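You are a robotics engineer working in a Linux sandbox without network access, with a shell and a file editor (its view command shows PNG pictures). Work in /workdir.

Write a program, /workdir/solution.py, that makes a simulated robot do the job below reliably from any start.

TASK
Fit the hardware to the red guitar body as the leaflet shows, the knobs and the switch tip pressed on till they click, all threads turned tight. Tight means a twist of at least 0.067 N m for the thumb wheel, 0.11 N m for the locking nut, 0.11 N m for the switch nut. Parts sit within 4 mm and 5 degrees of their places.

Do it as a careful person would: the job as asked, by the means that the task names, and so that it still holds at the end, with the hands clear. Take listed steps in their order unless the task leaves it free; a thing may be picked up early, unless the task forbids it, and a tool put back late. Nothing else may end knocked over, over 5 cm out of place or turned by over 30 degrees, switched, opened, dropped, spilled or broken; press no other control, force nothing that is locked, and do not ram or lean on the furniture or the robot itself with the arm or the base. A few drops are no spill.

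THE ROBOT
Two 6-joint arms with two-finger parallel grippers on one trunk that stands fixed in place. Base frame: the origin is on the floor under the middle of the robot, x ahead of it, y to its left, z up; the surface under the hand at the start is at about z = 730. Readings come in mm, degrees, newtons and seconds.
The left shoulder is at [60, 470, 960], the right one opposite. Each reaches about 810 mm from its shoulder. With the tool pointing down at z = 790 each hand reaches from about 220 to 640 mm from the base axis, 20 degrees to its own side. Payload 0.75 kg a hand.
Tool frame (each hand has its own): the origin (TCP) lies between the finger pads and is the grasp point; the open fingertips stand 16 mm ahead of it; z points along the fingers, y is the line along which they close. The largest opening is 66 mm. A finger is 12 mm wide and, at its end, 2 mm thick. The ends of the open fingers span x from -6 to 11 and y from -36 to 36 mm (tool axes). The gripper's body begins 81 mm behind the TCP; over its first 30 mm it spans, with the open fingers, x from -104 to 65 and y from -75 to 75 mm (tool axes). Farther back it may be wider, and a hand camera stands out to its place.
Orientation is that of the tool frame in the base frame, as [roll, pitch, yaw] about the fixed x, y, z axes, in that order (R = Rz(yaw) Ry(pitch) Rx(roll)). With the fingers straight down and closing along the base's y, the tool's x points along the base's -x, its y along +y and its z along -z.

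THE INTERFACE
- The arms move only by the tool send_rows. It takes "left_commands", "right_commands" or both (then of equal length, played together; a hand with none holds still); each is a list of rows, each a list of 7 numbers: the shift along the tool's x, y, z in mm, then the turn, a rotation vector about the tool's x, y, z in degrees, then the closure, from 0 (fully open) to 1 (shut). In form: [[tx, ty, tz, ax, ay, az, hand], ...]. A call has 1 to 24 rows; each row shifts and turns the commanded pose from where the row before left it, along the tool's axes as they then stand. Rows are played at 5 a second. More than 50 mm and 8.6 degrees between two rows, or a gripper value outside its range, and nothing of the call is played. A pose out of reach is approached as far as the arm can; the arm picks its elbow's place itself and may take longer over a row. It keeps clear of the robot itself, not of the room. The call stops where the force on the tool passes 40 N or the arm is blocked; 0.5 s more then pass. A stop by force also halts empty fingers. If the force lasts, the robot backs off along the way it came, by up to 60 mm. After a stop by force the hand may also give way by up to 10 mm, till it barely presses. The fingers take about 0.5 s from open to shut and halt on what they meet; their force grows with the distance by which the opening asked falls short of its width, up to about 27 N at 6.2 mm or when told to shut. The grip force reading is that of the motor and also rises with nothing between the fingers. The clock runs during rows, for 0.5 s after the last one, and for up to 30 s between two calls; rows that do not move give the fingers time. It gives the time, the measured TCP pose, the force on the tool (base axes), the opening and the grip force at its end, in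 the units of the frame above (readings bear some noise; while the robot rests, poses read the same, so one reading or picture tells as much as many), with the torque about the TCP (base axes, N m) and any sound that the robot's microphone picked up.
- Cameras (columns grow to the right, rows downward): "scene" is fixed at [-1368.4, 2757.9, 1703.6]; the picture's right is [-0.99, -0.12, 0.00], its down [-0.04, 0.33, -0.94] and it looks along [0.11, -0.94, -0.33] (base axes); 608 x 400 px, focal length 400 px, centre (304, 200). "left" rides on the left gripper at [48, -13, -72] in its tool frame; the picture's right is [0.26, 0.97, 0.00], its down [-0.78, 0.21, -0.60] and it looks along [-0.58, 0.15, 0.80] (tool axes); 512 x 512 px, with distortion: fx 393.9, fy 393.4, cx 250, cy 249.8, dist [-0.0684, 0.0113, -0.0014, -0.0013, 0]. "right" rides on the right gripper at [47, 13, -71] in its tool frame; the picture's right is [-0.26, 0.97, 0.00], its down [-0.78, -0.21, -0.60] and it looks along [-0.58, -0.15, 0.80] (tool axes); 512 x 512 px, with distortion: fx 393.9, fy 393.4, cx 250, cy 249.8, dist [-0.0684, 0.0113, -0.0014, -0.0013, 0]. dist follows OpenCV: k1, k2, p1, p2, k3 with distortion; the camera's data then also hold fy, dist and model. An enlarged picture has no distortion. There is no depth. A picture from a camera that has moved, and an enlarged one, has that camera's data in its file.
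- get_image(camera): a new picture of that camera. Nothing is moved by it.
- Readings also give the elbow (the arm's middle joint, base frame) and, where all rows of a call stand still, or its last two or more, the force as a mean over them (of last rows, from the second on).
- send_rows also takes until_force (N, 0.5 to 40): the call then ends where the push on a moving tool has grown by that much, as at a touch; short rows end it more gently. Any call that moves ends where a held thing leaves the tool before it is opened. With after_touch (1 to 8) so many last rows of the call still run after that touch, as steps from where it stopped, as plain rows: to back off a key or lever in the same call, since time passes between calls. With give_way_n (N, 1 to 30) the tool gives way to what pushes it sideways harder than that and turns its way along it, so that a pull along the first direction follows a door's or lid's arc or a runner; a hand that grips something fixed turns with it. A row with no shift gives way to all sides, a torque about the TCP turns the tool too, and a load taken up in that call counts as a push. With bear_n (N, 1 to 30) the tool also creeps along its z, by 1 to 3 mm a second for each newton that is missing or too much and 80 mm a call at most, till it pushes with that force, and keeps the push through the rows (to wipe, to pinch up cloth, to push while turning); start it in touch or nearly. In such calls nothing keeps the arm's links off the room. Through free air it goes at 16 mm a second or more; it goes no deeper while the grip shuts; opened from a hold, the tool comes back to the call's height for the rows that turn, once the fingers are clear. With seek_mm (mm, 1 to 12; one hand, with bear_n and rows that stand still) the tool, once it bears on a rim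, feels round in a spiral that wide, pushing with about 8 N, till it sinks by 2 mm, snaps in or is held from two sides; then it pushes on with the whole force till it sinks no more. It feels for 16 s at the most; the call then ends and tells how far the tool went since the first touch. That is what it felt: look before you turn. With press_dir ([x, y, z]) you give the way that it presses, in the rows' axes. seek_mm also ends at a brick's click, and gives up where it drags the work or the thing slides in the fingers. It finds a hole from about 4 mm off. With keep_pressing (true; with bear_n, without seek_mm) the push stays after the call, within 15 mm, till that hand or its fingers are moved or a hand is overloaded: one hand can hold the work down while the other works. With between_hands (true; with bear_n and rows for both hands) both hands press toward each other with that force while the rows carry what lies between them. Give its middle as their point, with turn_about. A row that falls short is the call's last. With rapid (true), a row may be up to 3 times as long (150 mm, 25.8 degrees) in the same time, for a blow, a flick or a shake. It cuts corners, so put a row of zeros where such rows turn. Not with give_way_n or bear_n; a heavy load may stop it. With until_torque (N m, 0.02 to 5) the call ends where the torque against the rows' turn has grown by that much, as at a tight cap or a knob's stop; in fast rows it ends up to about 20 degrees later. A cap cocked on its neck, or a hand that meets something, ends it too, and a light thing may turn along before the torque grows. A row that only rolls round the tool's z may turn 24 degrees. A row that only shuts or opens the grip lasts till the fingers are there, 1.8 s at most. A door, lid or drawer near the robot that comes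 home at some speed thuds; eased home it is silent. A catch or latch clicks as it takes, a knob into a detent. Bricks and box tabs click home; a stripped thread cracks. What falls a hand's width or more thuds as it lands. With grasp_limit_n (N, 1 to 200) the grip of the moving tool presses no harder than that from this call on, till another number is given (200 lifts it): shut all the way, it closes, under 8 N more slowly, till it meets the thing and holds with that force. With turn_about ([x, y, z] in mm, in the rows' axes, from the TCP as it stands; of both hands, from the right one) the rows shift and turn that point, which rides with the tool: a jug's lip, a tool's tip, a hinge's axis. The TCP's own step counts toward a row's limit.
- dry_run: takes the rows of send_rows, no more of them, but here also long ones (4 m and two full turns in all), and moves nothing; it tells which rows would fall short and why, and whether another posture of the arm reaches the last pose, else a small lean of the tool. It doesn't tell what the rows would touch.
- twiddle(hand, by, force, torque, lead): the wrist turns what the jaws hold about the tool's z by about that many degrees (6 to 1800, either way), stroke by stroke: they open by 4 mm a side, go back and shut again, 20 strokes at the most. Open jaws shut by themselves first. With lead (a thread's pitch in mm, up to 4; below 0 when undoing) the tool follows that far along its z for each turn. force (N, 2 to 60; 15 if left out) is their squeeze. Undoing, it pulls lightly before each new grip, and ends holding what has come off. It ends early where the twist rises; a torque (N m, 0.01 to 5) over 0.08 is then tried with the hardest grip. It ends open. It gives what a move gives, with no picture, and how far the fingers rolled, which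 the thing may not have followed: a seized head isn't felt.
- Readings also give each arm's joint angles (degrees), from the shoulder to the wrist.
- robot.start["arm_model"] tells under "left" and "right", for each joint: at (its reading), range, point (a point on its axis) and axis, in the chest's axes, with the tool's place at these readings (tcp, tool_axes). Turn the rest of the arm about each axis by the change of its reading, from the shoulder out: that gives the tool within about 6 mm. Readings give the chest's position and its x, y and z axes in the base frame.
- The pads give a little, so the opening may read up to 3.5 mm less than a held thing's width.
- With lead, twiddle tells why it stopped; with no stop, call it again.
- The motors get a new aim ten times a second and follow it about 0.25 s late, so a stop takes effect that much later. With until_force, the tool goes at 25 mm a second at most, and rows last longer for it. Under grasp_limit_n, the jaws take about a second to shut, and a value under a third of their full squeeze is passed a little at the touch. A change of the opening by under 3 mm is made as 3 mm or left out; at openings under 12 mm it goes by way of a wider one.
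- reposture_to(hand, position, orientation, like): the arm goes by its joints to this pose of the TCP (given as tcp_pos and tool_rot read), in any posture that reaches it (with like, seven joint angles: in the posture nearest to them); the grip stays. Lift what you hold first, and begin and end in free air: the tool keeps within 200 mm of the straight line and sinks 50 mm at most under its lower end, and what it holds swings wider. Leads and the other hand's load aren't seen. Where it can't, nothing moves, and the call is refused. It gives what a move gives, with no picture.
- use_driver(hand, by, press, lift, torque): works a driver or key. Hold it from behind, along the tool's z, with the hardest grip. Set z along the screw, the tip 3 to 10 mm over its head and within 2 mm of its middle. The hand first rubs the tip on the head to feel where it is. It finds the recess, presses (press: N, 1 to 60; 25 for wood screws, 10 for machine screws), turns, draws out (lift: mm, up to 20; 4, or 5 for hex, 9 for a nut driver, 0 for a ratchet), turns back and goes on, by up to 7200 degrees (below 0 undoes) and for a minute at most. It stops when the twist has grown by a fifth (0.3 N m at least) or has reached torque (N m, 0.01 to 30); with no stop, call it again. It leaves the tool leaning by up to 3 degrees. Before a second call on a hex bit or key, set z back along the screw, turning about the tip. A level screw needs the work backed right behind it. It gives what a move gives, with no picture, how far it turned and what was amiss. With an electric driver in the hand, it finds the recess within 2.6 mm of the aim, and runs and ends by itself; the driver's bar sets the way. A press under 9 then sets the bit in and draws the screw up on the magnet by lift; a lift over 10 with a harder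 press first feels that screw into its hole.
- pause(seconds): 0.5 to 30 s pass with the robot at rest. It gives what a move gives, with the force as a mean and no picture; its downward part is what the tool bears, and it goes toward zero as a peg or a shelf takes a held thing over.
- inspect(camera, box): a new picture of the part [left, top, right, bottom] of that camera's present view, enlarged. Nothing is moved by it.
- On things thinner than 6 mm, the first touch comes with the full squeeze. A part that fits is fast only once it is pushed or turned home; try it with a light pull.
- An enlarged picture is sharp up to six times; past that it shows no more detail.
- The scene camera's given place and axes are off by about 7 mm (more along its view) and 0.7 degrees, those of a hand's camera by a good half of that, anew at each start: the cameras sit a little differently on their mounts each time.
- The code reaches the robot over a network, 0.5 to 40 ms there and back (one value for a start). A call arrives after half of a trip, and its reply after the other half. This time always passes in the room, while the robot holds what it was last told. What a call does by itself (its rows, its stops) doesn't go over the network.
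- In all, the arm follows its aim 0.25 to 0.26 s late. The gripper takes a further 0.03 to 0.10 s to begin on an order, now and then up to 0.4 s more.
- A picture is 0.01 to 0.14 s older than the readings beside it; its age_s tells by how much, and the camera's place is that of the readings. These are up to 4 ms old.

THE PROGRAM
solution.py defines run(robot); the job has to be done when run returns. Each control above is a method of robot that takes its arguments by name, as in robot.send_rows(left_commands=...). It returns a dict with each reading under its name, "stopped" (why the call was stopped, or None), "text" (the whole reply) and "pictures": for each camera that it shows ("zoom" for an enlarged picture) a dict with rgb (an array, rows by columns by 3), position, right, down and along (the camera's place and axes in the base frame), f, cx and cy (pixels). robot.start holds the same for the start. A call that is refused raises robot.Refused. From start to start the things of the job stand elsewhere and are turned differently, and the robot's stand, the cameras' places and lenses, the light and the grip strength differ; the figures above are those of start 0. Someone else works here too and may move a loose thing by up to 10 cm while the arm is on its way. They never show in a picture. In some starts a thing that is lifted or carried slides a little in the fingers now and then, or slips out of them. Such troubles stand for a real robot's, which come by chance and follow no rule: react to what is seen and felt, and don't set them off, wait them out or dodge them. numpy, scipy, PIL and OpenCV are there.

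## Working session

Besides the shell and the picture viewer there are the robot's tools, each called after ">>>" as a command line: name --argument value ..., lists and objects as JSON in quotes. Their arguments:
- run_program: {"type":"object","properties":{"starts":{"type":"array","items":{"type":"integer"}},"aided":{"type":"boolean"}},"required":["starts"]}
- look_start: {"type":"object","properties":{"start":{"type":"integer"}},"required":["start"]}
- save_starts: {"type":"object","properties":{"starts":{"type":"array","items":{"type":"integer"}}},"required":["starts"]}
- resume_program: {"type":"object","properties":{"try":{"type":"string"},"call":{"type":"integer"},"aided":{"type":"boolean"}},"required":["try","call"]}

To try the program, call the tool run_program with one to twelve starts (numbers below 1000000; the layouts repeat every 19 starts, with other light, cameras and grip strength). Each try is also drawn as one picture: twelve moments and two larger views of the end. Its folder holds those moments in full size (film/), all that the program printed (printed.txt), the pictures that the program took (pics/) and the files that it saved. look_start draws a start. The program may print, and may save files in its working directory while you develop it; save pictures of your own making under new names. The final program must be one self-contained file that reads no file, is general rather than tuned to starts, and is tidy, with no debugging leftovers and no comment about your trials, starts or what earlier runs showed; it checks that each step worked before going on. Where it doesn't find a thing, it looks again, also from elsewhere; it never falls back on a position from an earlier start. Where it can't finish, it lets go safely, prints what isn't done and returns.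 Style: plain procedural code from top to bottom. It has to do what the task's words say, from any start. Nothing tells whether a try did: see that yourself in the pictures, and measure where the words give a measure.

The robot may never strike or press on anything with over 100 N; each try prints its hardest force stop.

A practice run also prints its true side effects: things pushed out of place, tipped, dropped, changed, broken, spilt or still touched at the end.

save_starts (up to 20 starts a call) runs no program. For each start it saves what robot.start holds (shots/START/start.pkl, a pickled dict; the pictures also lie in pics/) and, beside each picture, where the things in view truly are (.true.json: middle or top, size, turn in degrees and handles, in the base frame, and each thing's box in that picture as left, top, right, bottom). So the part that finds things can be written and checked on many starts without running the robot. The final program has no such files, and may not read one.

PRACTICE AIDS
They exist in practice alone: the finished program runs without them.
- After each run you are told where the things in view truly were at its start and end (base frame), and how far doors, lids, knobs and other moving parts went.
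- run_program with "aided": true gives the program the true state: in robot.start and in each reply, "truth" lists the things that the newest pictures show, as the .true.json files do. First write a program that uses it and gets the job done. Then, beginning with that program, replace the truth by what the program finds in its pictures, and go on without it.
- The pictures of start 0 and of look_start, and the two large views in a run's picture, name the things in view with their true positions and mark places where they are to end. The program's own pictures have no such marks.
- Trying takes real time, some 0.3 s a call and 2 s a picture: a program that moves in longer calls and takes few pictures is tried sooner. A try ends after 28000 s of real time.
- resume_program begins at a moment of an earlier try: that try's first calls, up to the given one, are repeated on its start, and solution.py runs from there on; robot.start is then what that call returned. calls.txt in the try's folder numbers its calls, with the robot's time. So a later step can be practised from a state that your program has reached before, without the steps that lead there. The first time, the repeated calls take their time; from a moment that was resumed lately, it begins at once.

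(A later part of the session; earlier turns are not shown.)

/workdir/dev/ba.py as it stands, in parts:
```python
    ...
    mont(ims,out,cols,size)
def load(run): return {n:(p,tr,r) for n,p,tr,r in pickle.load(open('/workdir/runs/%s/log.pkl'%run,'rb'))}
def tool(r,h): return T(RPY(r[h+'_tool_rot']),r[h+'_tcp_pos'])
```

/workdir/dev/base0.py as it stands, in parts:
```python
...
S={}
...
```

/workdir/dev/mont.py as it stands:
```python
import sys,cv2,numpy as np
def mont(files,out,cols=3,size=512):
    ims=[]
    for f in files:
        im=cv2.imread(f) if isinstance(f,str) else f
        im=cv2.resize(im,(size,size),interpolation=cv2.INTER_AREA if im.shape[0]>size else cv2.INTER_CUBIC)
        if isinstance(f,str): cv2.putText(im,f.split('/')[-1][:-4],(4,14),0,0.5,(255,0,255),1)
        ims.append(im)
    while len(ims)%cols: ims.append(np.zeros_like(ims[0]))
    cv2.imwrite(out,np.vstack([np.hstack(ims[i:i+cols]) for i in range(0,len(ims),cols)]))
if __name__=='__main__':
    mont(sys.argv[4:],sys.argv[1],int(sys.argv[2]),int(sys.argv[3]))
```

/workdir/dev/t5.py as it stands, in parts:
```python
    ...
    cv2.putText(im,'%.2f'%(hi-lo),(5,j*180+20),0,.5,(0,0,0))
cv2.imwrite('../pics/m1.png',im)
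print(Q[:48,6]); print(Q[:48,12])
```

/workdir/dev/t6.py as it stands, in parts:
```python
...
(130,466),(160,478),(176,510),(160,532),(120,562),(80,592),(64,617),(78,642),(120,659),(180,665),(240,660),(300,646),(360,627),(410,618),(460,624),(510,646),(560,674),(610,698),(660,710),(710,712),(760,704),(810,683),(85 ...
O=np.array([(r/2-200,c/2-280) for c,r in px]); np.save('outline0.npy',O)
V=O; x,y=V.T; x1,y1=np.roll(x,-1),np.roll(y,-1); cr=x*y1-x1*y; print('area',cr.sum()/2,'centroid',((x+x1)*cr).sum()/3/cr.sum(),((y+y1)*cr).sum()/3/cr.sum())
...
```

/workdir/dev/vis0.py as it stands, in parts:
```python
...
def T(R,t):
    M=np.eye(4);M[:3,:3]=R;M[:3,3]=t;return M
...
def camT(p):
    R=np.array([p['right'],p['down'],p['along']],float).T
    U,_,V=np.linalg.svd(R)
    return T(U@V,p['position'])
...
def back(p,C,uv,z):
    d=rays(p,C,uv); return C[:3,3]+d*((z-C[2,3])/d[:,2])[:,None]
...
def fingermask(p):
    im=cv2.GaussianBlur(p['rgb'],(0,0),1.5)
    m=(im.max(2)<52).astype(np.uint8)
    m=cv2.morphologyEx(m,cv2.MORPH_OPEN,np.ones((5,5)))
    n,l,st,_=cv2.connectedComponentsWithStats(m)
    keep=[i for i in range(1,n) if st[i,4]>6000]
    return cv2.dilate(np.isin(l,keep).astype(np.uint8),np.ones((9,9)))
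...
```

View /workdir/pics/m1.png

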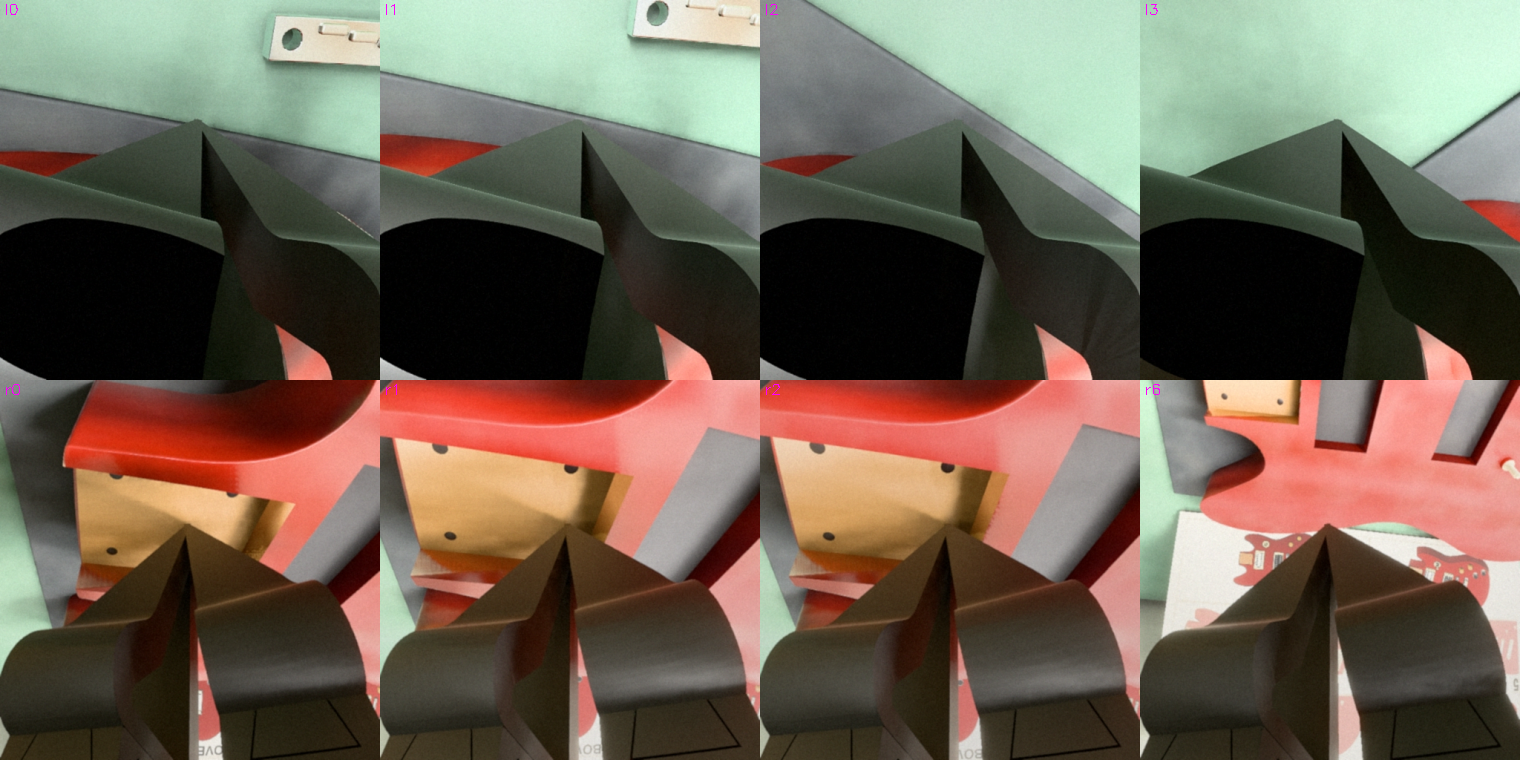

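View /workdir/runs/012_start3/film.png

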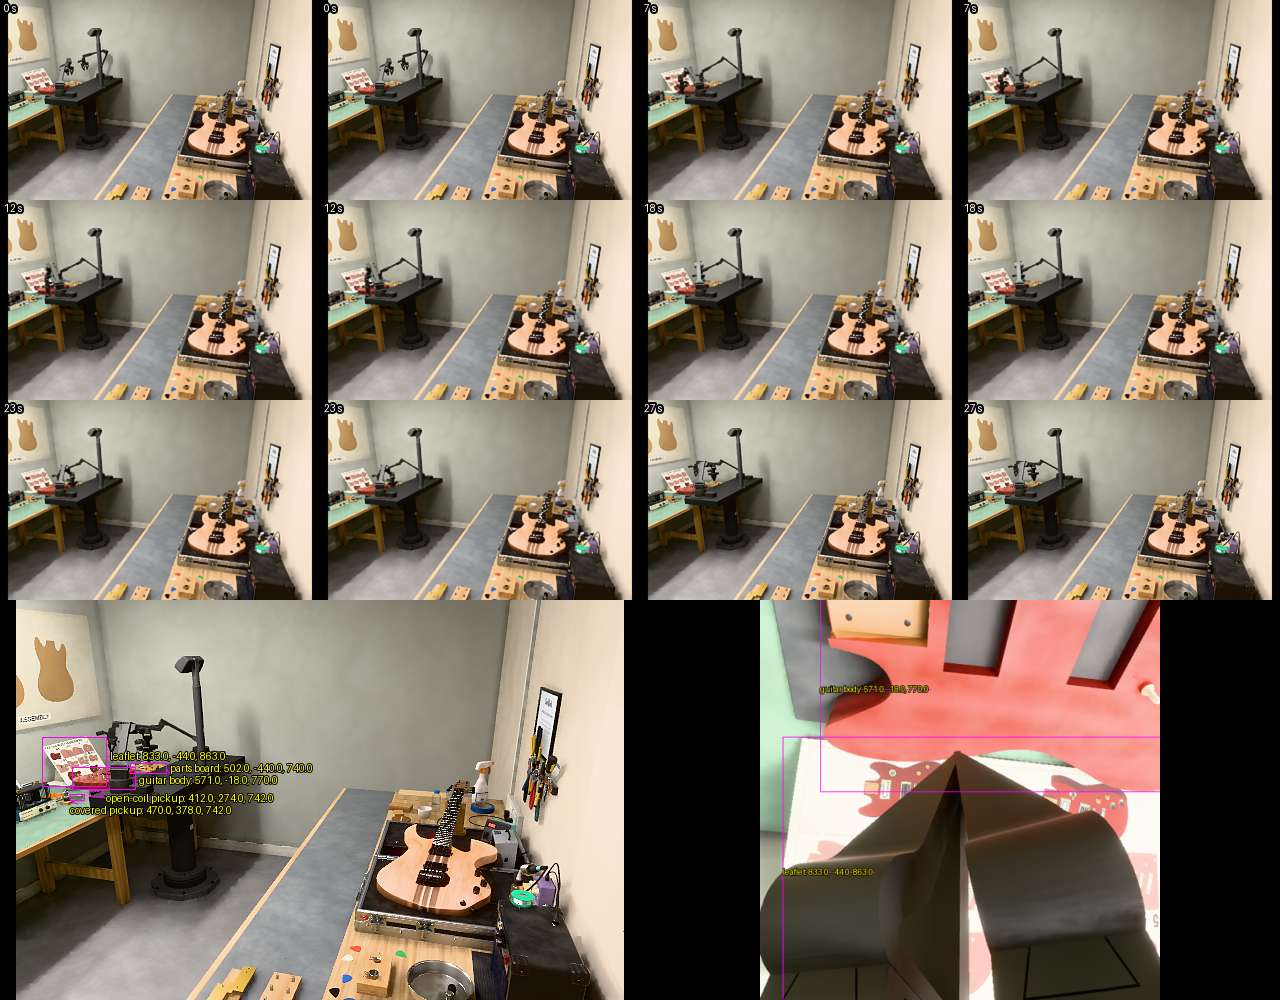

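```bash
mkdir -p /workdir/dev/src; cd /workdir/dev; grep -o '"name": "leaflet"[^}]*' ../shots/3/pics/*.json | head -2; cat > src/a_core.py <<'E'
"""Fits the hardware to the red guitar body in the order of the leaflet.

Poses are 4 x 4 matrices in mm.  A thing's frame has its origin under its middle and x along
its length; the body's frame lies on its top, between the bridge posts, with y toward the tail.
"""
import cv2
import numpy as np
from scipy.optimize import least_squares
from scipy.spatial.transform import Rotation

inv = np.linalg.inv
norm = np.linalg.norm

HANDS = ("left", "right")
SHOULDER = {"left": np.array([60.0, 470.0]), "right": np.array([60.0, -470.0])}
FULL_OPENING = 66.0
FINGER_END = 15.6
BENCH_Z, BOARD_Z, BODY_Z = 730.0, 739.0, 778.0


# ------------------------------------------------------------------ poses

def spin(vector):
    return Rotation.from_rotvec(vector, degrees=True).as_matrix()


def frame(rotation, place):
    pose = np.eye(4)
    pose[:3, :3], pose[:3, 3] = rotation, place
    return pose


def level(x, y, z, yaw=0.0):
    return frame(spin([0, 0, yaw]), [x, y, z])


def nudge(pose, step):
    """The pose after a turn (degrees) and a shift (mm) in its own axes."""
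    return pose @ frame(spin(step[:3]), step[3:])


def difference(a, b):
    """The step that nudges a onto b."""
    d = inv(a) @ b
    return np.r_[Rotation.from_matrix(d[:3, :3]).as_rotvec(degrees=True), d[:3, 3]]


def shifted(pose, offset):
    return frame(pose[:3, :3], pose[:3, 3] + offset)


def raised(pose, height):
    return shifted(pose, [0, 0, height])


def apply(pose, points):
    return np.asarray(points, float) @ pose[:3, :3].T + pose[:3, 3]


def heading(pose):
    return np.degrees(np.arctan2(pose[1, 0], pose[0, 0]))


def wrap(angle, period=360.0):
    return (angle + period / 2) % period - period / 2


def pointing(point, yaw, lean=0.0, depth=0.0):
    """Tool pose with the spot `depth` ahead of the TCP at `point`.

    The fingers point down and lean toward `yaw`; the camera is on the other side.
    """
    rotation = spin([0, 0, yaw]) @ spin([0, -lean, 0]) @ np.diag([-1.0, 1.0, -1.0])
    return frame(rotation, np.asarray(point, float) - depth * rotation[:, 2])


# ------------------------------------------------------------------ edge models
# A model is a table with one row for each edge point: place, tangent, outward direction and the
# colour by which the inside exceeds the outside (zero where any contrast will do).

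ANY = np.zeros(3)
BRIGHT = np.array([1.0, 1.0, 1.0]) / 3
PALE = np.array([0.0, 0.5, 0.5])
RED = np.array([1.0, 0.0, 0.0])
BLUE = np.array([0.0, 0.0, 1.0])


def edge_rows(points, tangent, outward, colour):
    return np.hstack([np.broadcast_to(v, points.shape) for v in (points, tangent, outward, colour)])


def circle(x, y, z, radius, colour, count=24):
    a = (np.arange(count) + 0.5) * 2 * np.pi / count
    out = np.c_[np.cos(a), np.sin(a), 0 * a]
    return edge_rows([x, y, z] + radius * out, np.cross([0, 0, 1], out), out, colour)


def segment(a, b, outward, colour, count):
    a, b = np.asarray(a, float), np.asarray(b, float)
    t = (np.arange(count)[:, None] + 0.5) / count
    return edge_rows(a + t * (b - a), (b - a) / norm(b - a), np.asarray(outward, float), colour)


def polygon(corners, z, colour, pitch):
    """Edges of a level polygon whose corners run anticlockwise."""
    corners = np.c_[corners, np.full(len(corners), z)]
    sides = np.roll(corners, -1, 0) - corners
    return np.vstack([segment(a, a + d, np.array([d[1], -d[0], 0]) / norm(d), colour,
                              max(2, int(norm(d) / pitch))) for a, d in zip(corners, sides)])


def rectangle(half_x, half_y, z, colour, pitch=3.0, y=0.0, corner=0.0):
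    rows = polygon([[-half_x, y - half_y], [half_x, y - half_y], [half_x, y + half_y],
                    [-half_x, y + half_y]], z, colour, pitch)
    return rows[(np.abs(rows[:, 0]) < half_x - corner) | (np.abs(rows[:, 1] - y) < half_y - corner)
                | (corner == 0)]


def flanks(eye, x, y, radius, low, high, colour, count):
    """The two sides of an upright cylinder as the eye sees them."""
    toward = eye[:2] - [x, y]
    swing = np.arccos(min(radius / norm(toward), 1.0))
    rows = []
    for a in np.arctan2(toward[1], toward[0]) + np.array([-swing, swing]):
        out = np.array([np.cos(a), np.sin(a), 0])
        foot = [x, y, 0] + radius * out
        rows.append(segment(foot + [0, 0, low], foot + [0, 0, high], out, colour, count))
    return np.vstack(rows)


def clear_of(rows, eye, x, y, radius, low, high):
    """The rows that neither hide behind an upright cylinder nor stand in front of it."""
    ray = rows[:, :3] - eye
    fall = np.minimum(ray[:, 2], -1e-6)
    start = eye[:2] - [x, y]
    t = -(ray[:, :2] @ start) / np.maximum((ray[:, :2] ** 2).sum(1), 1e-9)
    t = np.clip(t, (high - eye[2]) / fall, (low - eye[2]) / fall)
    return rows[norm(start + t[:, None] * ray[:, :2], axis=1) > radius]


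def far_side(rows, eye, least=0.0):
    """The rows whose outside faces away from the eye."""
    away = rows[:, :2] - eye[:2]
    return rows[(rows[:, 6:8] * away).sum(1) > least * norm(away, axis=1)]


# ------------------------------------------------------------------ finding models in pictures

def project(view, camera, points):
    """Pixels of the points for a camera pose given in the points' frame."""
    p = (points - camera[:3, 3]) @ camera[:3, :3]
    depth = np.maximum(p[..., 2], 1e-3)
    x, y = p[..., 0] / depth, p[..., 1] / depth
    k1, k2, p1, p2, k3 = view["dist"]
    r2 = np.minimum(x * x + y * y, 2.0)
    k = 1 + r2 * (k1 + r2 * (k2 + r2 * k3))
    u = x * k + 2 * p1 * x * y + p2 * (r2 + 2 * x * x)
    v = y * k + p1 * (r2 + 2 * y * y) + 2 * p2 * x * y
    return np.stack([view["cx"] + view["f"] * u, view["cy"] + view["fy"] * v], -1)


def in_sight(view, camera, points):
    p = (points - camera[:3, 3]) @ camera[:3, :3]
    pixels = project(view, camera, points)
    ok = (np.abs(p[..., :2]).max(-1) < p[..., 2]) & (pixels > 4).all(-1) & (pixels < 507).all(-1)
    at = np.clip(pixels, 0, 511).astype(int)
    return ok & (view["mask"][at[..., 1], at[..., 0]] == 0)


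def sample(image, pixels):
    pixels = np.clip(pixels, -1e4, 1e4).astype(np.float32)
    return cv2.remap(image, pixels[..., 0], pixels[..., 1], cv2.INTER_LINEAR,
                     borderMode=cv2.BORDER_REPLICATE)


def edge_normals(view, camera, rows):
    pixels = project(view, camera, rows[:, :3])
    along = project(view, camera, rows[:, :3] + 0.1 * rows[:, 3:6]) - pixels
    out = project(view, camera, rows[:, :3] + 0.1 * rows[:, 6:9]) - pixels
    normals = along[:, ::-1] * [1, -1] / (norm(along, axis=1)[:, None] + 1e-12)
    return pixels, normals * np.where((normals * out).sum(1) < 0, -1, 1)[:, None]


def nearest_edges(view, rows, pixels, normals, reach):
    """For each row the offset along its normal to the best edge, and whether there is one."""
    steps = np.arange(-reach - 1, reach + 1.01, 0.5)
    profile = sample(view["image"], pixels[:, None] + steps[None, :, None] * normals[:, None])
    fall = profile[:, :-2] - profile[:, 2:]
    colour = rows[:, None, 9:]
    fall = np.where(colour.any(-1), (fall * colour).sum(-1), np.sqrt((fall ** 2).mean(-1)))
    steps, middle = steps[2:-2], fall[:, 1:-1]
    peaks = (middle >= fall[:, :-2]) & (middle > fall[:, 2:]) & (middle > 3.0)
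    merit = np.where(peaks, middle * np.exp(-0.5 * (steps / reach) ** 2), 0)
    i, j = np.arange(len(rows)), merit.argmax(1)
    a, b, c = fall[i, j], fall[i, j + 1], fall[i, j + 2]
    offsets = steps[j] + 0.5 * np.clip(0.5 * (a - c) / np.minimum(a - 2 * b + c, -1e-6), -1, 1)
    return offsets, merit[i, j] > 0


def fit(view, model, guess, spread, reaches=(7, 5, 3, 2, 2)):
    """Moves a model onto the picture's edges; `spread` is how far off the guess may be.

    Gives the pose, its information matrix, the count of rows in sight and the share that match.
    """
    pose, prior = guess, np.diag(1 / np.asarray(spread, float) ** 2)
    for reach in reaches:
        camera = inv(pose) @ view["camera"]
        rows = model(camera[:3, 3])
        rows = rows[in_sight(view, camera, rows[:, :3])]
        if len(rows) < 6:
            return {"pose": guess, "information": np.zeros((6, 6)), "count": 0, "share": 0.0}
        pixels, normals = edge_normals(view, camera, rows)
        offsets, found = nearest_edges(view, rows, pixels, normals, reach)
        goals = pixels + offsets[:, None] * normals

        def misses(at):
            return ((project(view, inv(at) @ view["camera"], rows[:, :3]) - goals) * normals).sum(1)

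        for _ in range(3):
            miss = misses(pose)
            slope = np.array([misses(nudge(pose, 0.01 * e)) - miss for e in np.eye(6)]).T / 0.01
            weight = found / (1 + (miss / (0.3 * reach)) ** 2)
            information = (slope.T * weight) @ slope
            pull = slope.T @ (weight * miss) + prior @ difference(guess, pose)
            pose = nudge(pose, -np.linalg.solve(information + prior, pull))
    share = np.mean(found & (np.abs(misses(pose)) < 1.2))
    return {"pose": pose, "information": information, "count": len(rows), "share": share}


def scan(view, rows, around, reach, turns, cell, keep=1):
    """Slides and turns a flat model over the plane of `around`; gives the best (score, pose)s."""
    height = np.median(rows[:, 2])
    margin = int(norm(rows[:, :2], axis=1).max() / cell) + 2
    span = int(reach / cell)
    ticks = np.arange(-span - margin, span + margin + 0.6, 0.5) * cell - cell / 4
    grid = np.stack([*np.meshgrid(ticks, ticks, indexing="ij"), np.full([len(ticks)] * 2, height)], -1)
    camera = inv(around) @ view["camera"]
    blur = max(0.3, 0.3 * cell * view["f"] / norm(camera[:3, 3]))
    top = sample(cv2.GaussianBlur(view["image"], (0, 0), blur), project(view, camera, grid))
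    size = (len(ticks) // 2,) * 2
    top = cv2.GaussianBlur(cv2.resize(top, size, interpolation=cv2.INTER_AREA), (0, 0), 0.6)
    seen = cv2.resize(np.float32(in_sight(view, camera, grid)), size, interpolation=cv2.INTER_AREA)
    seen = cv2.erode(np.float32(seen > 0.99), np.ones((3, 3)))
    slope = [cv2.Sobel(top, -1, 0, 1) / 8, cv2.Sobel(top, -1, 1, 0) / 8]
    scale = seen / (np.sqrt((slope[0] ** 2 + slope[1] ** 2).mean(-1)) + 4)
    maps, best = {}, []
    for turn in turns:
        turned = spin([0, 0, turn])[:2, :2]
        cells = np.round(rows[:, :2] @ turned.T / cell).astype(int) + margin
        ways = np.round((np.degrees(np.arctan2(rows[:, 7], rows[:, 6])) + turn) / 15).astype(int) % 24
        score = np.zeros((2 * span + 1,) * 2, np.float32)
        for (i, j), way, colour in zip(cells, ways, rows[:, 9:]):
            key = (way, *colour)
            if key not in maps:
                a = np.radians(15 * way)
                fall = -(slope[0] * np.cos(a) + slope[1] * np.sin(a))
                across = np.sqrt(((slope[1] * np.cos(a) - slope[0] * np.sin(a)) ** 2).mean(-1))
                fall = fall @ colour if colour.any() else np.sqrt((fall ** 2).mean(-1))
                maps[key] = np.float32((fall - 0.7 * across) * scale)
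            score += maps[key][i:i + 2 * span + 1, j:j + 2 * span + 1]
        for _ in range(keep):
            i, j = np.unravel_index(score.argmax(), score.shape)
            best.append((score[i, j] / len(rows), (i - span) * cell, (j - span) * cell, turn))
            cv2.circle(score, (int(j), int(i)), int(8 / cell), -1e6, -1)
    chosen = []
    for found in sorted(best, reverse=True):
        if all(np.hypot(found[1] - c[1], found[2] - c[2]) > 8 for c in chosen):
            chosen.append(found)
    return [(score, around @ level(x, y, 0, turn)) for score, x, y, turn in chosen[:keep]]
E
cat > nba.py <<'E'
import sys,pickle; sys.path.insert(0,'/workdir/dev/src')
from a_core import *
from mont import mont
import vis0
np.set_printoptions(precision=2, suppress=True, linewidth=200)
def mkview(p,cam=None):
    v={k:p[k] for k in('f','fy','cx','cy','dist')}; v['rgb']=p['rgb']; v['image']=cv2.GaussianBlur(p['rgb'].astype(np.float32),(0,0),.8)
    v['mask']=vis0.fingermask(p); v['camera']=vis0.camT(p) if cam is None else cam; return v
def load(run): return {n:(p,tr,r) for n,p,tr,r in pickle.load(open('/workdir/runs/%s/log.pkl'%run,'rb'))}
def draw(v,model,pose,s=1,im=None):
    if im is None: im=cv2.resize(v['rgb'][:,:,::-1],None,fx=s,fy=s,interpolation=cv2.INTER_CUBIC)
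    C=inv(pose)@v['camera']; E=model(C[:3,3]); E=E[in_sight(v,C,E[:,:3])]
    if len(E):
        u,n=edge_normals(v,C,E); d,ok=nearest_edges(v,E,u,n,2); ok&=np.abs(d)<1.2
        for q,k in zip((u+.5)*s-.5,ok): cv2.circle(im,(int(q[0]*16),int(q[1]*16)),14,(0,200,0) if k else (255,0,255),-1,cv2.LINE_AA,4)
    return im
def bundle(D,model,g,keys,reaches):
    """D: list of [view,pose]; model(g,eye) must keep its row selection under tiny changes"""
    for reach in reaches:
        N=len(keys); H=np.zeros((N,N)); b=np.zeros(N); back=[]; res=[]
        for d in D:
            v,pose=d[:2]; C=inv(pose)@v['camera']; E=model(g,C[:3,3]); i=in_sight(v,C,E[:,:3])
            u,n=edge_normals(v,C,E[i]); o,ok=nearest_edges(v,E[i],u,n,reach); goal=u+o[:,None]*n
            f=lambda P,ps:((project(v,inv(ps)@v['camera'],P)-goal)*n).sum(1)
            r=f(E[i,:3],pose); A=np.zeros((len(r),N))
            for j,k in enumerate(keys):
                E2=model({**g,k:g[k]+1e-5},C[:3,3])
                if len(E2)==len(E): A[:,j]=(f(E2[i,:3],pose)-r)/1e-5
            B=np.array([f(E[i,:3],nudge(pose,.01*e))-r for e in np.eye(6)]).T/.01
            w=ok/(1+(r/(.3*reach))**2); BB=(B.T*w)@B+np.eye(6)*.05; AB=(A.T*w)@B; S=AB@inv(BB)
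            H+=(A.T*w)@A-S@AB.T; b+=A.T@(w*r)-S@(B.T@(w*r)); back.append((BB,AB,B.T@(w*r))); res.append(np.where(ok,np.abs(r),9))
        x=-np.linalg.solve(H+.3*np.eye(N),b)
        for j,k in enumerate(keys): g[k]+=x[j]
        for d,(BB,AB,bb) in zip(D,back): d[1]=nudge(d[1],-np.linalg.solve(BB,bb+AB.T@x))
    r=np.concatenate(res); print(len(r),'median %.2f share %.2f'%(np.median(r),(r<1.2).mean()),{k:round(float(g[k]),2) for k in keys})
E
cat > t7.py <<'E'
from nba import *
g0,GD=pickle.load(open('gba.pkl','rb'))
D=[[mkview(p,C),np.eye(4)] for n,p,r,C in GD]
POTS=((-92,12),(-128,52),(-84,88),(-116,126))
g=dict(wx=-81,wy=-110,br=6,dr=5,dz=10,tr=2,th=27,pz=4.4,sz=3.4,kh=15,ph=20,sh=23,px=27.,py=-168.)
def model(g,eye):
    R=[]
    for y in(-44,-136): R.append(rectangle(43,20,0,-RED,4,y))
    for x,y,fr,fz,r,h in [(s*37,0,5,g['pz'],2.5,g['ph']) for s in(-1,1)]+[(s*41,46,6.5,g['sz'],3,g['sh']) for s in(-1,1)]:
        R.append(clear_of(circle(x,y,fz,fr,PALE),eye,x,y,r+.6,fz,h+1))
        R.append(clear_of(np.vstack([flanks(eye,x,y,r,fz,h,PALE,10),far_side(circle(x,y,h,r,PALE,16),eye,.2)]),eye,x,y,fr+.8,fz,fz))
    for x,y in POTS:
        a=np.radians(60*np.arange(6))
        R.append(clear_of(polygon(np.c_[x+6.6*np.cos(a),y+6.6*np.sin(a)],2,PALE,1.6),eye,x,y,3.6,2,16))
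        R.append(clear_of(circle(x,y,g['kh'],2.95,PALE,16),eye,x,y,6.9,2,2))
    x,y=g['wx'],g['wy']
    R.append(flanks(eye,x,y,g['br'],1,7,PALE,5))
    R.append(clear_of(far_side(circle(x,y,g['dz'],g['dr'],PALE),eye),eye,x,y,2.6,10,28))
    R.append(clear_of(circle(x,y,g['th'],g['tr'],PALE,12),eye,x,y,6.3,0,10))
    return np.vstack(R)
bundle(D,model,g,list(g)[:-2],(8,8,6,5,4,3,3,2,2,2))
ims=[]
for v,pose in D:
    C=inv(pose)@v['camera']; P=np.array([g['wx'],g['wy'],12.])
    if in_sight(v,C,P[None])[0]:
        u=(project(v,C,P)*4).astype(int); im=np.pad(draw(v,lambda e:model(g,e),pose,4),((160,160),(160,160),(0,0))); ims.append(im[u[1]:u[1]+320,u[0]:u[0]+320])
# outline
O=np.load('outline0.npy'); d=np.roll(O,-1,0)-np.roll(O,1,0); N=np.c_[d[:,1],-d[:,0]]/norm(d,axis=1)[:,None]
for it,reach in enumerate((6,4,3,2)):
    acc=[[] for _ in O]
    E=np.c_[O,0*O[:,0],-N[:,1],N[:,0],0*O[:,0],N,np.zeros((len(O),4))]
    for v,pose in D:
        C=inv(pose)@v['camera']; u,n=edge_normals(v,C,E); o,ok=nearest_edges(v,E,u,n,reach); ok&=in_sight(v,C,E[:,:3])
        sc=((project(v,C,E[:,:3]+.1*E[:,6:9])-u)*n).sum(1)/.1
        for i in np.where(ok)[0]: acc[i].append(o[i]/sc[i])
    O=O+N*np.array([np.median(a) if a else 0 for a in acc])[:,None]
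print([(len(a),round(float(np.median(np.abs(a-np.median(a)))),1)) for a in acc if a]); print(O.round(1).tolist()); np.save('outline1.npy',O)
mont(ims[:12],'../pics/m1.png',6,260)
pickle.dump([(v['camera'],pose) for v,pose in D],open('gba2.pkl','wb'))
E
python3 t7.py
```

```text
6572 median 0.17 share 0.97 {'wx': -82.08, 'wy': -110.93, 'br': 5.98, 'dr': 5.15, 'dz': 10.71, 'tr': 1.71, 'th': 26.12, 'pz': 4.42, 'sz': 3.42, 'kh': 14.88, 'ph': 20.05, 'sh': 22.99}
[(9, 0.7), (7, 0.5), (9, 0.1), (10, 0.6), (9, 0.1), (6, 0.3), (5, 0.4), (3, 0.2), (6, 0.1), (7, 0.2), (7, 0.1), (10, 0.1), (12, 0.1), (11, 0.1), (10, 0.0), (9, 0.1), (10, 0.1), (9, 0.2), (7, 0.2), (5, 0.1), (6, 0.3), (5, 0.0), (6, 0.2), (6, 0.2), (7, 0.1), (10, 0.1), (10, 0.1), (7, 0.4), (2, 1.8), (9, 0.4), (10, 0.4), (12, 0.3), (10, 0.3), (9, 0.3), (8, 0.3), (8, 0.4), (10, 0.3), (11, 0.2), (13, 0.2), (14, 0.1), (14, 0.3), (13, 0.1), (13, 0.2), (15, 0.2), (16, 0.2), (17, 0.3), (15, 0.1), (13, 0.3), (13, 0.4), (10, 0.1), (13, 0.7), (10, 0.6), (8, 0.5), (7, 0.4), (8, 0.4), (9, 0.5)]
[[0.0, 176.7], [-24.9, 174.9], [-54.8, 171.6], [-79.6, 166.7], [-102.0, 159.0], [-124.8, 144.7], [-142.4, 124.6], [-153.6, 99.9], [-157.8, 75.0], [-156.6, 49.9], [-150.3, 24.5], [-137.6, -0.9], [-124.3, -25.9], [-114.2, -47.8], [-110.3, -67.5], [-114.0, -89.8], [-121.4, -114.6], [-127.5, -139.9], [-130.1, -165.0], [-126.7, -190.2], [-118.4, -208.8], [-106.1, -217.8], [-95.8, -212.7], [-87.6, -195.2], [-76.3, -178.2], [-60.0, -166.9], [-45.5, -172.5], [-36.5, -189.8], [-35.8, -218.8], [34.1, -220.6], [40.7, -201.7], [55.0, -192.2], [69.4, -196.8], [83.4, -218.2], [95.3, -240.7], [108.5, -248.4], [120.3, -240.5], [128.9, -219.9], [132.7, -190.0], [129.8, -160.0], [122.6, -130.1], [113.2, -100.1], [108.9, -75.0], [113.0, -50.3], [123.4, -25.2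], [136.0, 0.5], [147.6, 25.5], [154.0, 50.1], [155.9, 75.0], [150.7, 99.6], [138.8, 123.3], [121.1, 141.6], [98.7, 157.4], [76.9, 166.2], [52.4, 172.8], [25.0, 175.9]]
```

View /workdir/pics/m1.png

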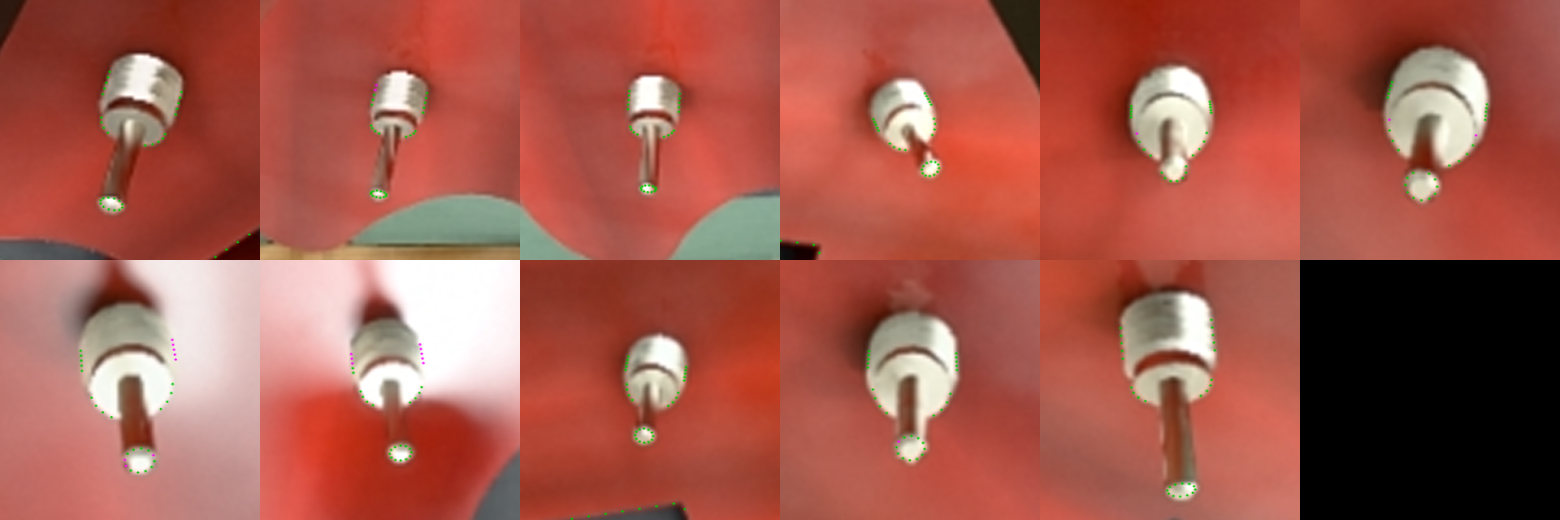

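```bash
cd /workdir/dev; cat > t8.py <<'E'
from nba import *
import time
L=load('008_start3')
g=dict(kr=12,kz=16,wr=9.3,wz=13,wh=2.75,lr=8.4,lz=12,ar=17.4,az=10,ah=6.4,nr=9.7,nz=16,nh=6.3,tr=5,tz=15,rx=47,ry=23.5,ix=36,iy=19.5,rz=14,bx=150,by=110,kx=-120,wx=-60,ay=70,ty=-65,ox=90,oy=50)
def model(g,eye):
    R=[rectangle(g['bx'],g['by'],0,ANY,10)]
    for y in(84,28,-28,-84): R.append(circle(g['kx'],y,g['kz'],g['kr'],ANY if y in(84,-28) else -BRIGHT))
    for y in(84,28): R+=[circle(g['wx'],y,g['wz'],g['wr'],ANY),circle(g['wx'],y,g['wz'],g['wh'],ANY,10)]
    for y in(-84,-28): R.append(circle(g['wx'],y,g['lz'],g['lr'],BLUE))
    R+=[circle(0,g['ay'],g['az'],g['ar'],BLUE),circle(0,g['ay'],g['az'],g['ah'],-BLUE,12),circle(0,0,g['nz'],g['nr'],ANY),circle(0,0,g['nz'],g['nh'],-BLUE,12)]
    for y in(-g['oy'],g['oy']):
        for e in(rectangle(g['rx'],g['ry'],g['rz'],BLUE,5.01,y,3),rectangle(g['ix'],g['iy'],g['rz'],-BLUE,5.01,y)):
            e[:,0]+=g['ox']; R.append(e)
    return np.vstack(R)
D=[]
for n in L:
    if n[0]=='B':
        v=mkview(L[n][0]); t=time.time()
        s,p=scan(v,model(g,None)[100:],level(502,-440,739,-17),30,range(-8,9,2),1.5)[0]
        f=fit(v,lambda e:model(g,e),p,[1,1,3,5,5,5],(10,8,6,4,3)); print(n,'%.2f %.2f'%(s,f['share']),f['count'],difference(level(502,-440,739,-17),f['pose']),'%.1fs'%(time.time()-t))
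        D.append([v,f['pose']])
bundle(D,model,g,[k for k in g if k not in('wx','az')],(6,6,5,4,3,3,2,2,2))
mont([draw(v,lambda e:model(g,e),p,1) for v,p in D[:8]],'../pics/m1.png',4,480)
E
python3 t8.py
```

```text
B00 0.40 0.79 501 [ 1.3   0.    3.02  8.42  9.16 -6.09] 0.5s
B01 0.26 0.84 503 [ 1.21  0.08  2.92 10.15  6.15 -7.01] 0.4s
B02 0.29 0.89 343 [ 1.31 -0.06  2.89  7.48  7.15 -5.67] 0.4s
B03 0.14 0.82 303 [ 1.37 -0.05  3.02  7.98 -4.01 -6.58] 0.4s
B04 0.29 0.78 286 [ 0.44  0.08  2.85 10.32 -0.78 -3.88] 0.4s
B05 0.25 0.83 187 [-0.14  0.43  2.77 12.79 -4.55 -1.98] 0.4s
B06 0.20 0.83 156 [ 0.2  -0.26  2.73  9.28 -4.64 -3.26] 0.4s
B07 0.38 0.84 425 [ 1.38 -0.15  2.86 -1.72 12.93 -4.79] 0.4s
B08 0.21 0.75 380 [ 1.09 -0.02  3.11  3.94 -5.83 -7.17] 0.4s
B09 0.30 0.82 343 [-0.27  0.36  2.55  9.55 -2.81 -2.21] 0.4s
B10 0.37 0.71 489 [-0.91  0.15  2.23  9.76 -0.33 -1.53] 0.4s
3897 median 0.27 share 0.84 {'kr': 12.08, 'kz': 15.88, 'wr': 9.3, 'wz': 13.23, 'wh': 1.01, 'lr': 8.54, 'lz': 12.36, 'ar': 17.72, 'ah': 6.36, 'nr': 9.64, 'nz': 16.32, 'nh': 6.09, 'tr': 5.0, 'tz': 15.0, 'rx': 47.45, 'ry': 23.57, 'ix': 35.59, 'iy': 19.55, 'rz': 14.17, 'bx': 149.93, 'by': 109.72, 'kx': -119.85, 'ay': 69.98, 'ty': -65.0, 'ox': 90.06, 'oy': 50.0}
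```

View /workdir/pics/m1.png

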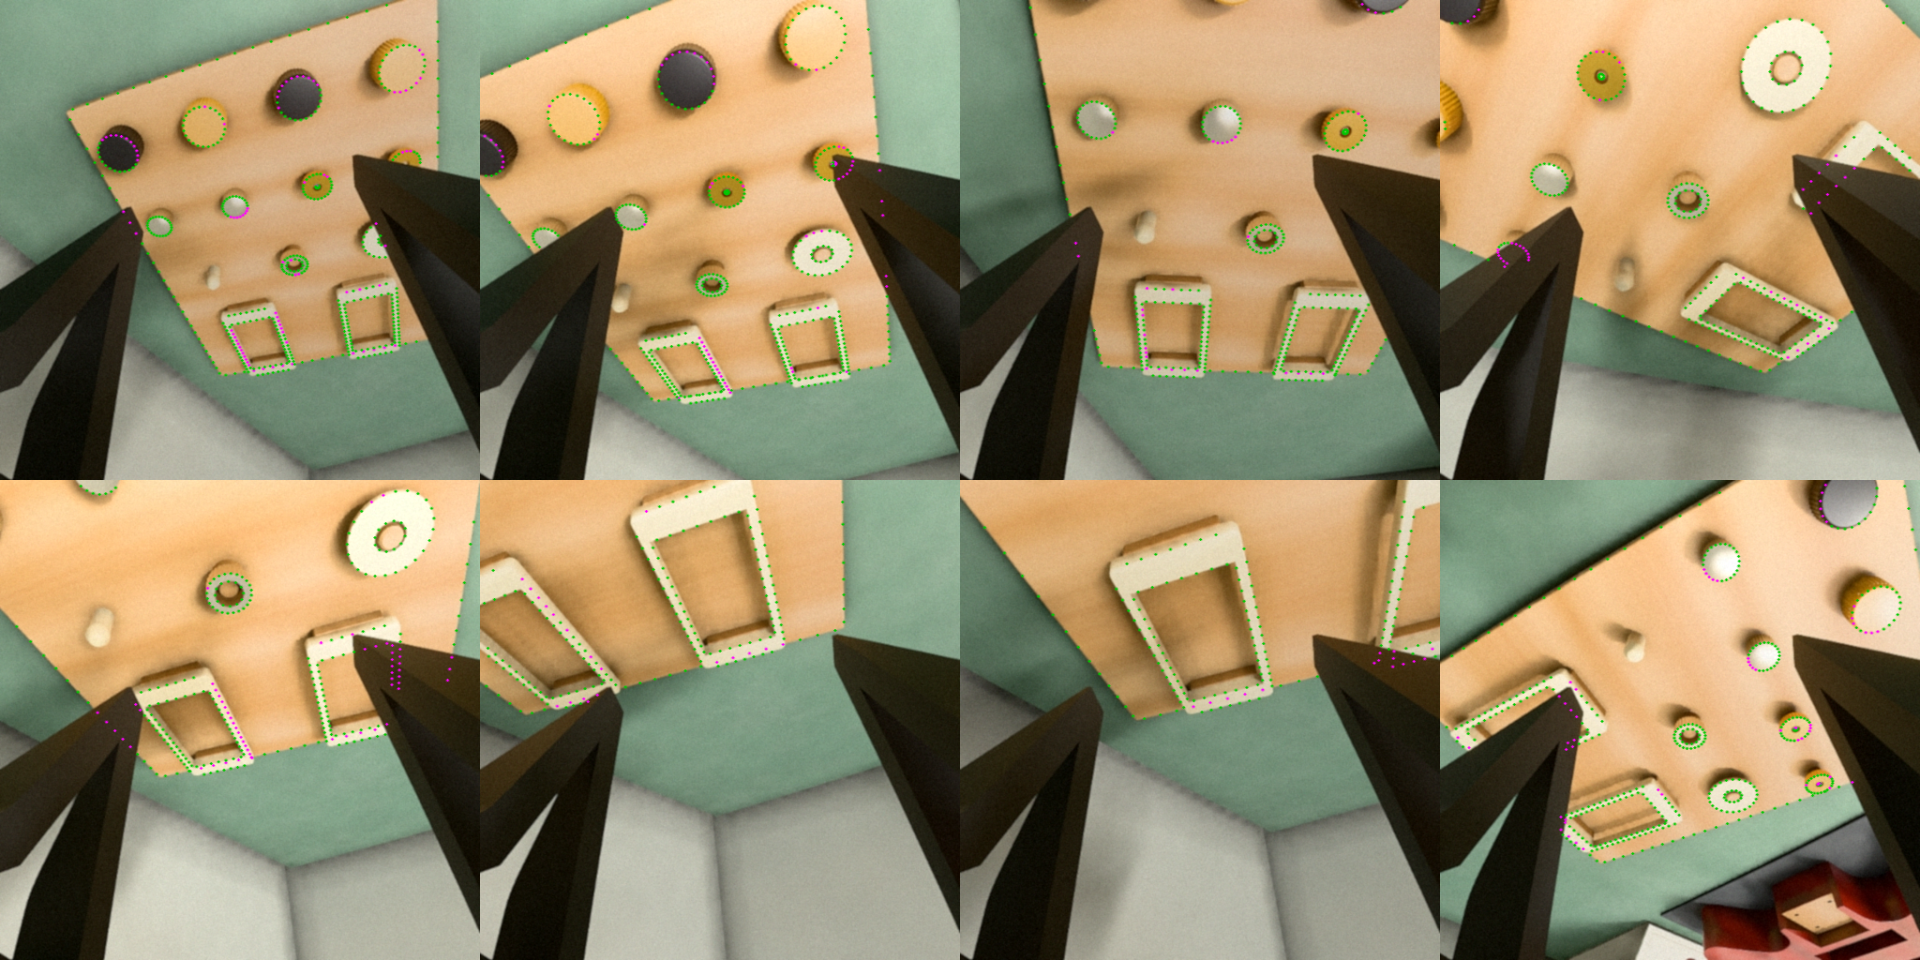

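```bash
cd /workdir/dev; python3 - <<'E'
s=open('src/a_core.py').read()
s=s.replace('''

# ------------------------------------------------------------------ finding models in pictures
''','''

def hollow(rows):
    """The same edges around a hole."""
    return rows * np.repeat([1, 1, -1, 1], 3)


def skyline(rows, eye, low):
    """The outline of an upright prism: its top edge behind, its lower edge in front."""
    rows = rows.copy()
    rows[(rows[:, 6:8] * (eye[:2] - rows[:, :2])).sum(1) > 0, 2] = low
    return rows


def turned_outline(eye, profile, colour):
    """The outline of a convex round thing, given as (radius, height) pairs."""
    points = np.vstack([circle(0, 0, z, radius, colour, 36)[:, :3] for radius, z in profile])
    cast = (points[:, :2] - eye[:2]) / (eye[2] - points[:, 2:])
    ring = points[cv2.convexHull(np.float32(cast), returnPoints=False)[:, 0]]
    middle = points.mean(0)
    return np.vstack([segment(a, b, (a + b) / 2 - middle, colour, int(norm(b - a) / 1.5) + 1)
                      for a, b in zip(ring, np.roll(ring, -1, 0))])


# ------------------------------------------------------------------ finding models in pictures
''')
open('src/a_core.py','w').write(s)
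E
cat >> t8.py <<'E'
def moved(E,x,y,z): E=E.copy(); E[:,:3]+=[x,y,z]; return E
base=dict(g)
def full(g,eye):
    R=[rectangle(150,110,0,ANY,10)]
    def put(f,x,y,z): R.append(moved(f(eye-[x,y,z]),x,y,z))
    for y in(84,-28): put(lambda e:np.vstack([circle(0,0,g['kz'],g['kr'],ANY)]),-120,y,0)
    for y in(84,28,-28,-84): put(lambda e:turned_outline(e,[(g['k0'],0),(g['k1'],g['k1z']),(g['kr'],g['kz'])],ANY),-120,y,0)
    for y in(84,28): put(lambda e:circle(0,0,g['wz'],g['wr'],ANY),-60,y,8)
    for y in(-84,-28): put(lambda e:circle(0,0,g['lz'],g['lr'],BLUE),-60,y,0)
    put(lambda e:np.vstack([skyline(circle(0,0,g['az'],g['ar'],BLUE),e,g['al']),circle(0,0,g['az'],g['ah'],-BLUE,12)]),0,70,8)
    put(lambda e:np.vstack([circle(0,0,g['nz'],g['nr'],ANY),circle(0,0,g['nz'],g['nh'],-BLUE,12)]),0,0,8)
    put(lambda e:turned_outline(e,[(g['t0'],0),(g['t1'],g['t1z']),(g['t2'],18),(1.5,g['t3'])],BLUE),0,-65,0)
    for y in(-50,50): put(lambda e:np.vstack([skyline(rectangle(g['rx'],g['ry'],g['rz'],BLUE,5.01,0,3),e,g['rl']),skyline(hollow(rectangle(g['ix'],g['iy'],g['rz'],BLUE,5.01,0,2)),e,g['rl'])]),90,y,7)
    return np.vstack(R)
g=dict(kz=15.9,kr=12,k0=13,k1=13,k1z=14,wz=5,wr=9.3,lz=12.3,lr=8.5,az=2,ar=17.5,al=0,ah=6.4,nz=8,nr=9.65,nh=6.1,t0=5,t1=5.5,t1z=13,t2=3.5,t3=20,rx=47,ry=23.5,rz=7,rl=0,ix=35.6,iy=19.5)
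bundle(D,full,g,list(g),(4,4,3,3,2,2,2))
ims=[]
for P in ([0,-65,10],[-120,-28,8],[-120,28,8],[-60,28,10]):
  k=0
  for v,pose in D:
    C=inv(pose)@v['camera']; P=np.array(P,float)
    if in_sight(v,C,P[None])[0] and k<4:
        k+=1;u=(project(v,C,P)*3).astype(int); im=np.pad(draw(v,lambda e:full(g,e),pose,3),((140,140),(140,140),(0,0))); ims.append(im[u[1]:u[1]+280,u[0]:u[0]+280])
mont(ims,'../pics/m1.png',8,220)
E
python3 t8.py | tail -1
cat > t9.py <<'E'
from nba import *
L=load('008_start3')
W=dict(ope=level(412,274,730,36),cov=level(470,378,730,20),gui=level(620,243,730,10),tai=level(582,336,730,-35))
def poles(g,c): return [circle(g['px']*(i-2.5),s*g['py'],g['pz'],g['pr'],c,8) for i in range(6) for s in(-1,1)]
M=dict(ope=(lambda g,e:np.vstack(poles(g,BRIGHT)+[skyline(rectangle(g['x'],g['y'],g['z'],-BRIGHT,3.01,0,6),e,g['l'])]),dict(px=10,py=9,pz=25,pr=2.4,x=35,y=19,z=24,l=2),['px','pz']),
 cov=(lambda g,e:np.vstack(poles(g,-BRIGHT)+[rectangle(g['x'],g['y'],g['z'],ANY,3.01,0,3)]),dict(px=10,py=9,pz=25,pr=2.4,x=35,y=19,z=24),['px','pz']),
 gui=(lambda g,e:np.vstack([circle(s*g['h'],0,g['z'],g['r'],-BRIGHT,14) for s in(-1,1)]+[rectangle(g['x'],g['y'],g['z'],ANY,3.01)]),dict(h=37,r=3,x=43.5,y=6.5,z=9),['h','z']),
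 tai=(lambda g,e:np.vstack([circle(s*g['h'],0,g['z'],g['r'],-BRIGHT,14) for s in(-1,1)]+[rectangle(g['x'],g['y'],g['z'],ANY,3.01)]),dict(h=41,r=3.5,x=51,y=9.5,z=11),['h','z']))
ims=[]
for k,(m,g,fix) in M.items():
    D=[]
    for n in ['P_%s%d'%(k,i) for i in range(4)]+['P_all']:
        v=mkview(L[n][0]); v['mask']=v['mask']*(k!='ope')
        b=scan(v,m(g,np.array([0,0,500.])),W[k],40,range(-12,13,3),1.2,2); s,p=b[0]
        f=fit(v,lambda e:m(g,e),p,[1.5,1.5,3,5,5,5],(8,6,4,3)); print(n,'%.2f %.2f %.2f'%(s,b[1][0],f['share']),f['count'],difference(W[k],f['pose']))
        D.append([v,f['pose']])
    bundle(D,m,g,[q for q in g if q not in fix],(4,4,3,3,2,2,2))
    for v,pose in D[:4]:
        u=(project(v,inv(pose)@v['camera'],np.array([0,0,15.]))*2).astype(int); im=np.pad(draw(v,lambda e:m(g,e),pose,2),((250,250),(250,250),(0,0))); ims.append(im[u[1]:u[1]+500,u[0]:u[0]+500])
mont(ims,'../pics/m2.png',8,240)
E
python3 t9.py
```

```text
5784 median 0.31 share 0.83 {'kz': 15.51, 'kr': 12.03, 'k0': 12.8, 'k1': 12.91, 'k1z': 12.37, 'wz': 5.11, 'wr': 9.28, 'lz': 12.05, 'lr': 8.56, 'az': 2.57, 'ar': 17.54, 'al': 0.74, 'ah': 6.4, 'nz': 8.28, 'nr': 9.65, 'nh': 6.1, 't0': 4.63, 't1': 5.35, 't1z': 16.86, 't2': 4.79, 't3': 21.23, 'rx': 47.01, 'ry': 23.39, 'rz': 7.52, 'rl': 0.3, 'ix': 35.44, 'iy': 19.69}
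P_ope0 0.25 0.21 0.67 150 [ -0.33   0.2    4.09 -11.21  -1.16  11.04]
P_ope1 0.47 0.33 0.73 136 [ -1.78   2.61   4.34 -16.98   1.14   7.77]
P_ope2 0.31 0.29 0.73 150 [-2.93  0.96  5.05 -6.67  7.14 11.32]
P_ope3 0.20 0.19 0.37 150 [  7.34  -0.15   2.61 -13.21  15.95   7.55]
P_all 0.23 0.18 0.71 97 [ -2.16   0.72   3.88 -14.43  -4.51  13.84]
674 median 0.20 share 0.79 {'py': 9.47, 'pr': 2.51, 'x': 33.97, 'y': 18.72, 'z': 24.77, 'l': 1.04}
P_cov0 0.52 0.39 0.63 158 [ 0.08  0.09  4.36 -7.26 -2.25  7.39]
P_cov1 0.54 0.44 0.59 158 [ -0.74   0.47   4.67 -10.01   1.89   4.79]
P_cov2 0.38 0.29 0.65 158 [-2.52 -0.48  5.   -1.32  5.12  8.27]
P_cov3 0.58 0.42 0.56 158 [-2.14  0.28  3.82 -9.53 -6.79  4.36]
P_all 0.67 0.49 0.72 158 [ -0.41   0.71   3.55 -14.19  -1.57   0.41]
780 median 0.21 share 0.93 {'py': 9.49, 'pr': 2.35, 'x': 33.67, 'y': 18.39, 'z': 24.42}
P_gui0 0.64 0.51 0.97 92 [-0.15 -1.19  2.7  -7.64 -3.43  7.19]
P_gui1 0.66 0.45 0.94 89 [-0.57 -0.28  3.3  -9.49  1.17  4.08]
P_gui2 0.59 0.43 0.85 92 [-3.    1.81  3.05 -1.48  1.85  5.53]
P_gui3 0.71 0.48 0.99 92 [-2.68 -1.41  1.1  -6.7  -9.47  3.91]
P_all 0.73 0.46 0.99 92 [-0.49 -0.43  3.82 -2.74 -1.4   3.6 ]
458 median 0.26 share 0.97 {'r': 3.11, 'x': 43.31, 'y': 6.47}
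P_tai0 0.63 0.61 0.70 106 [ 0.28  2.85  3.46  2.59 -0.37  4.11]
P_tai1 0.61 0.46 0.74 90 [ 0.29  2.84  3.99 -1.35  3.44  5.55]
P_tai2 0.58 0.50 0.67 106 [-2.9   1.33  2.5  -1.49  1.83  2.78]
P_tai3 0.56 0.37 0.72 106 [ 2.96  0.65  4.34 -7.26 -2.81  0.6 ]
P_all 0.59 0.34 0.89 106 [-0.93 -1.58  2.61 -7.95 -9.06  4.51]
523 median 0.31 share 0.87 {'r': 3.98, 'x': 51.75, 'y': 10.35}
```

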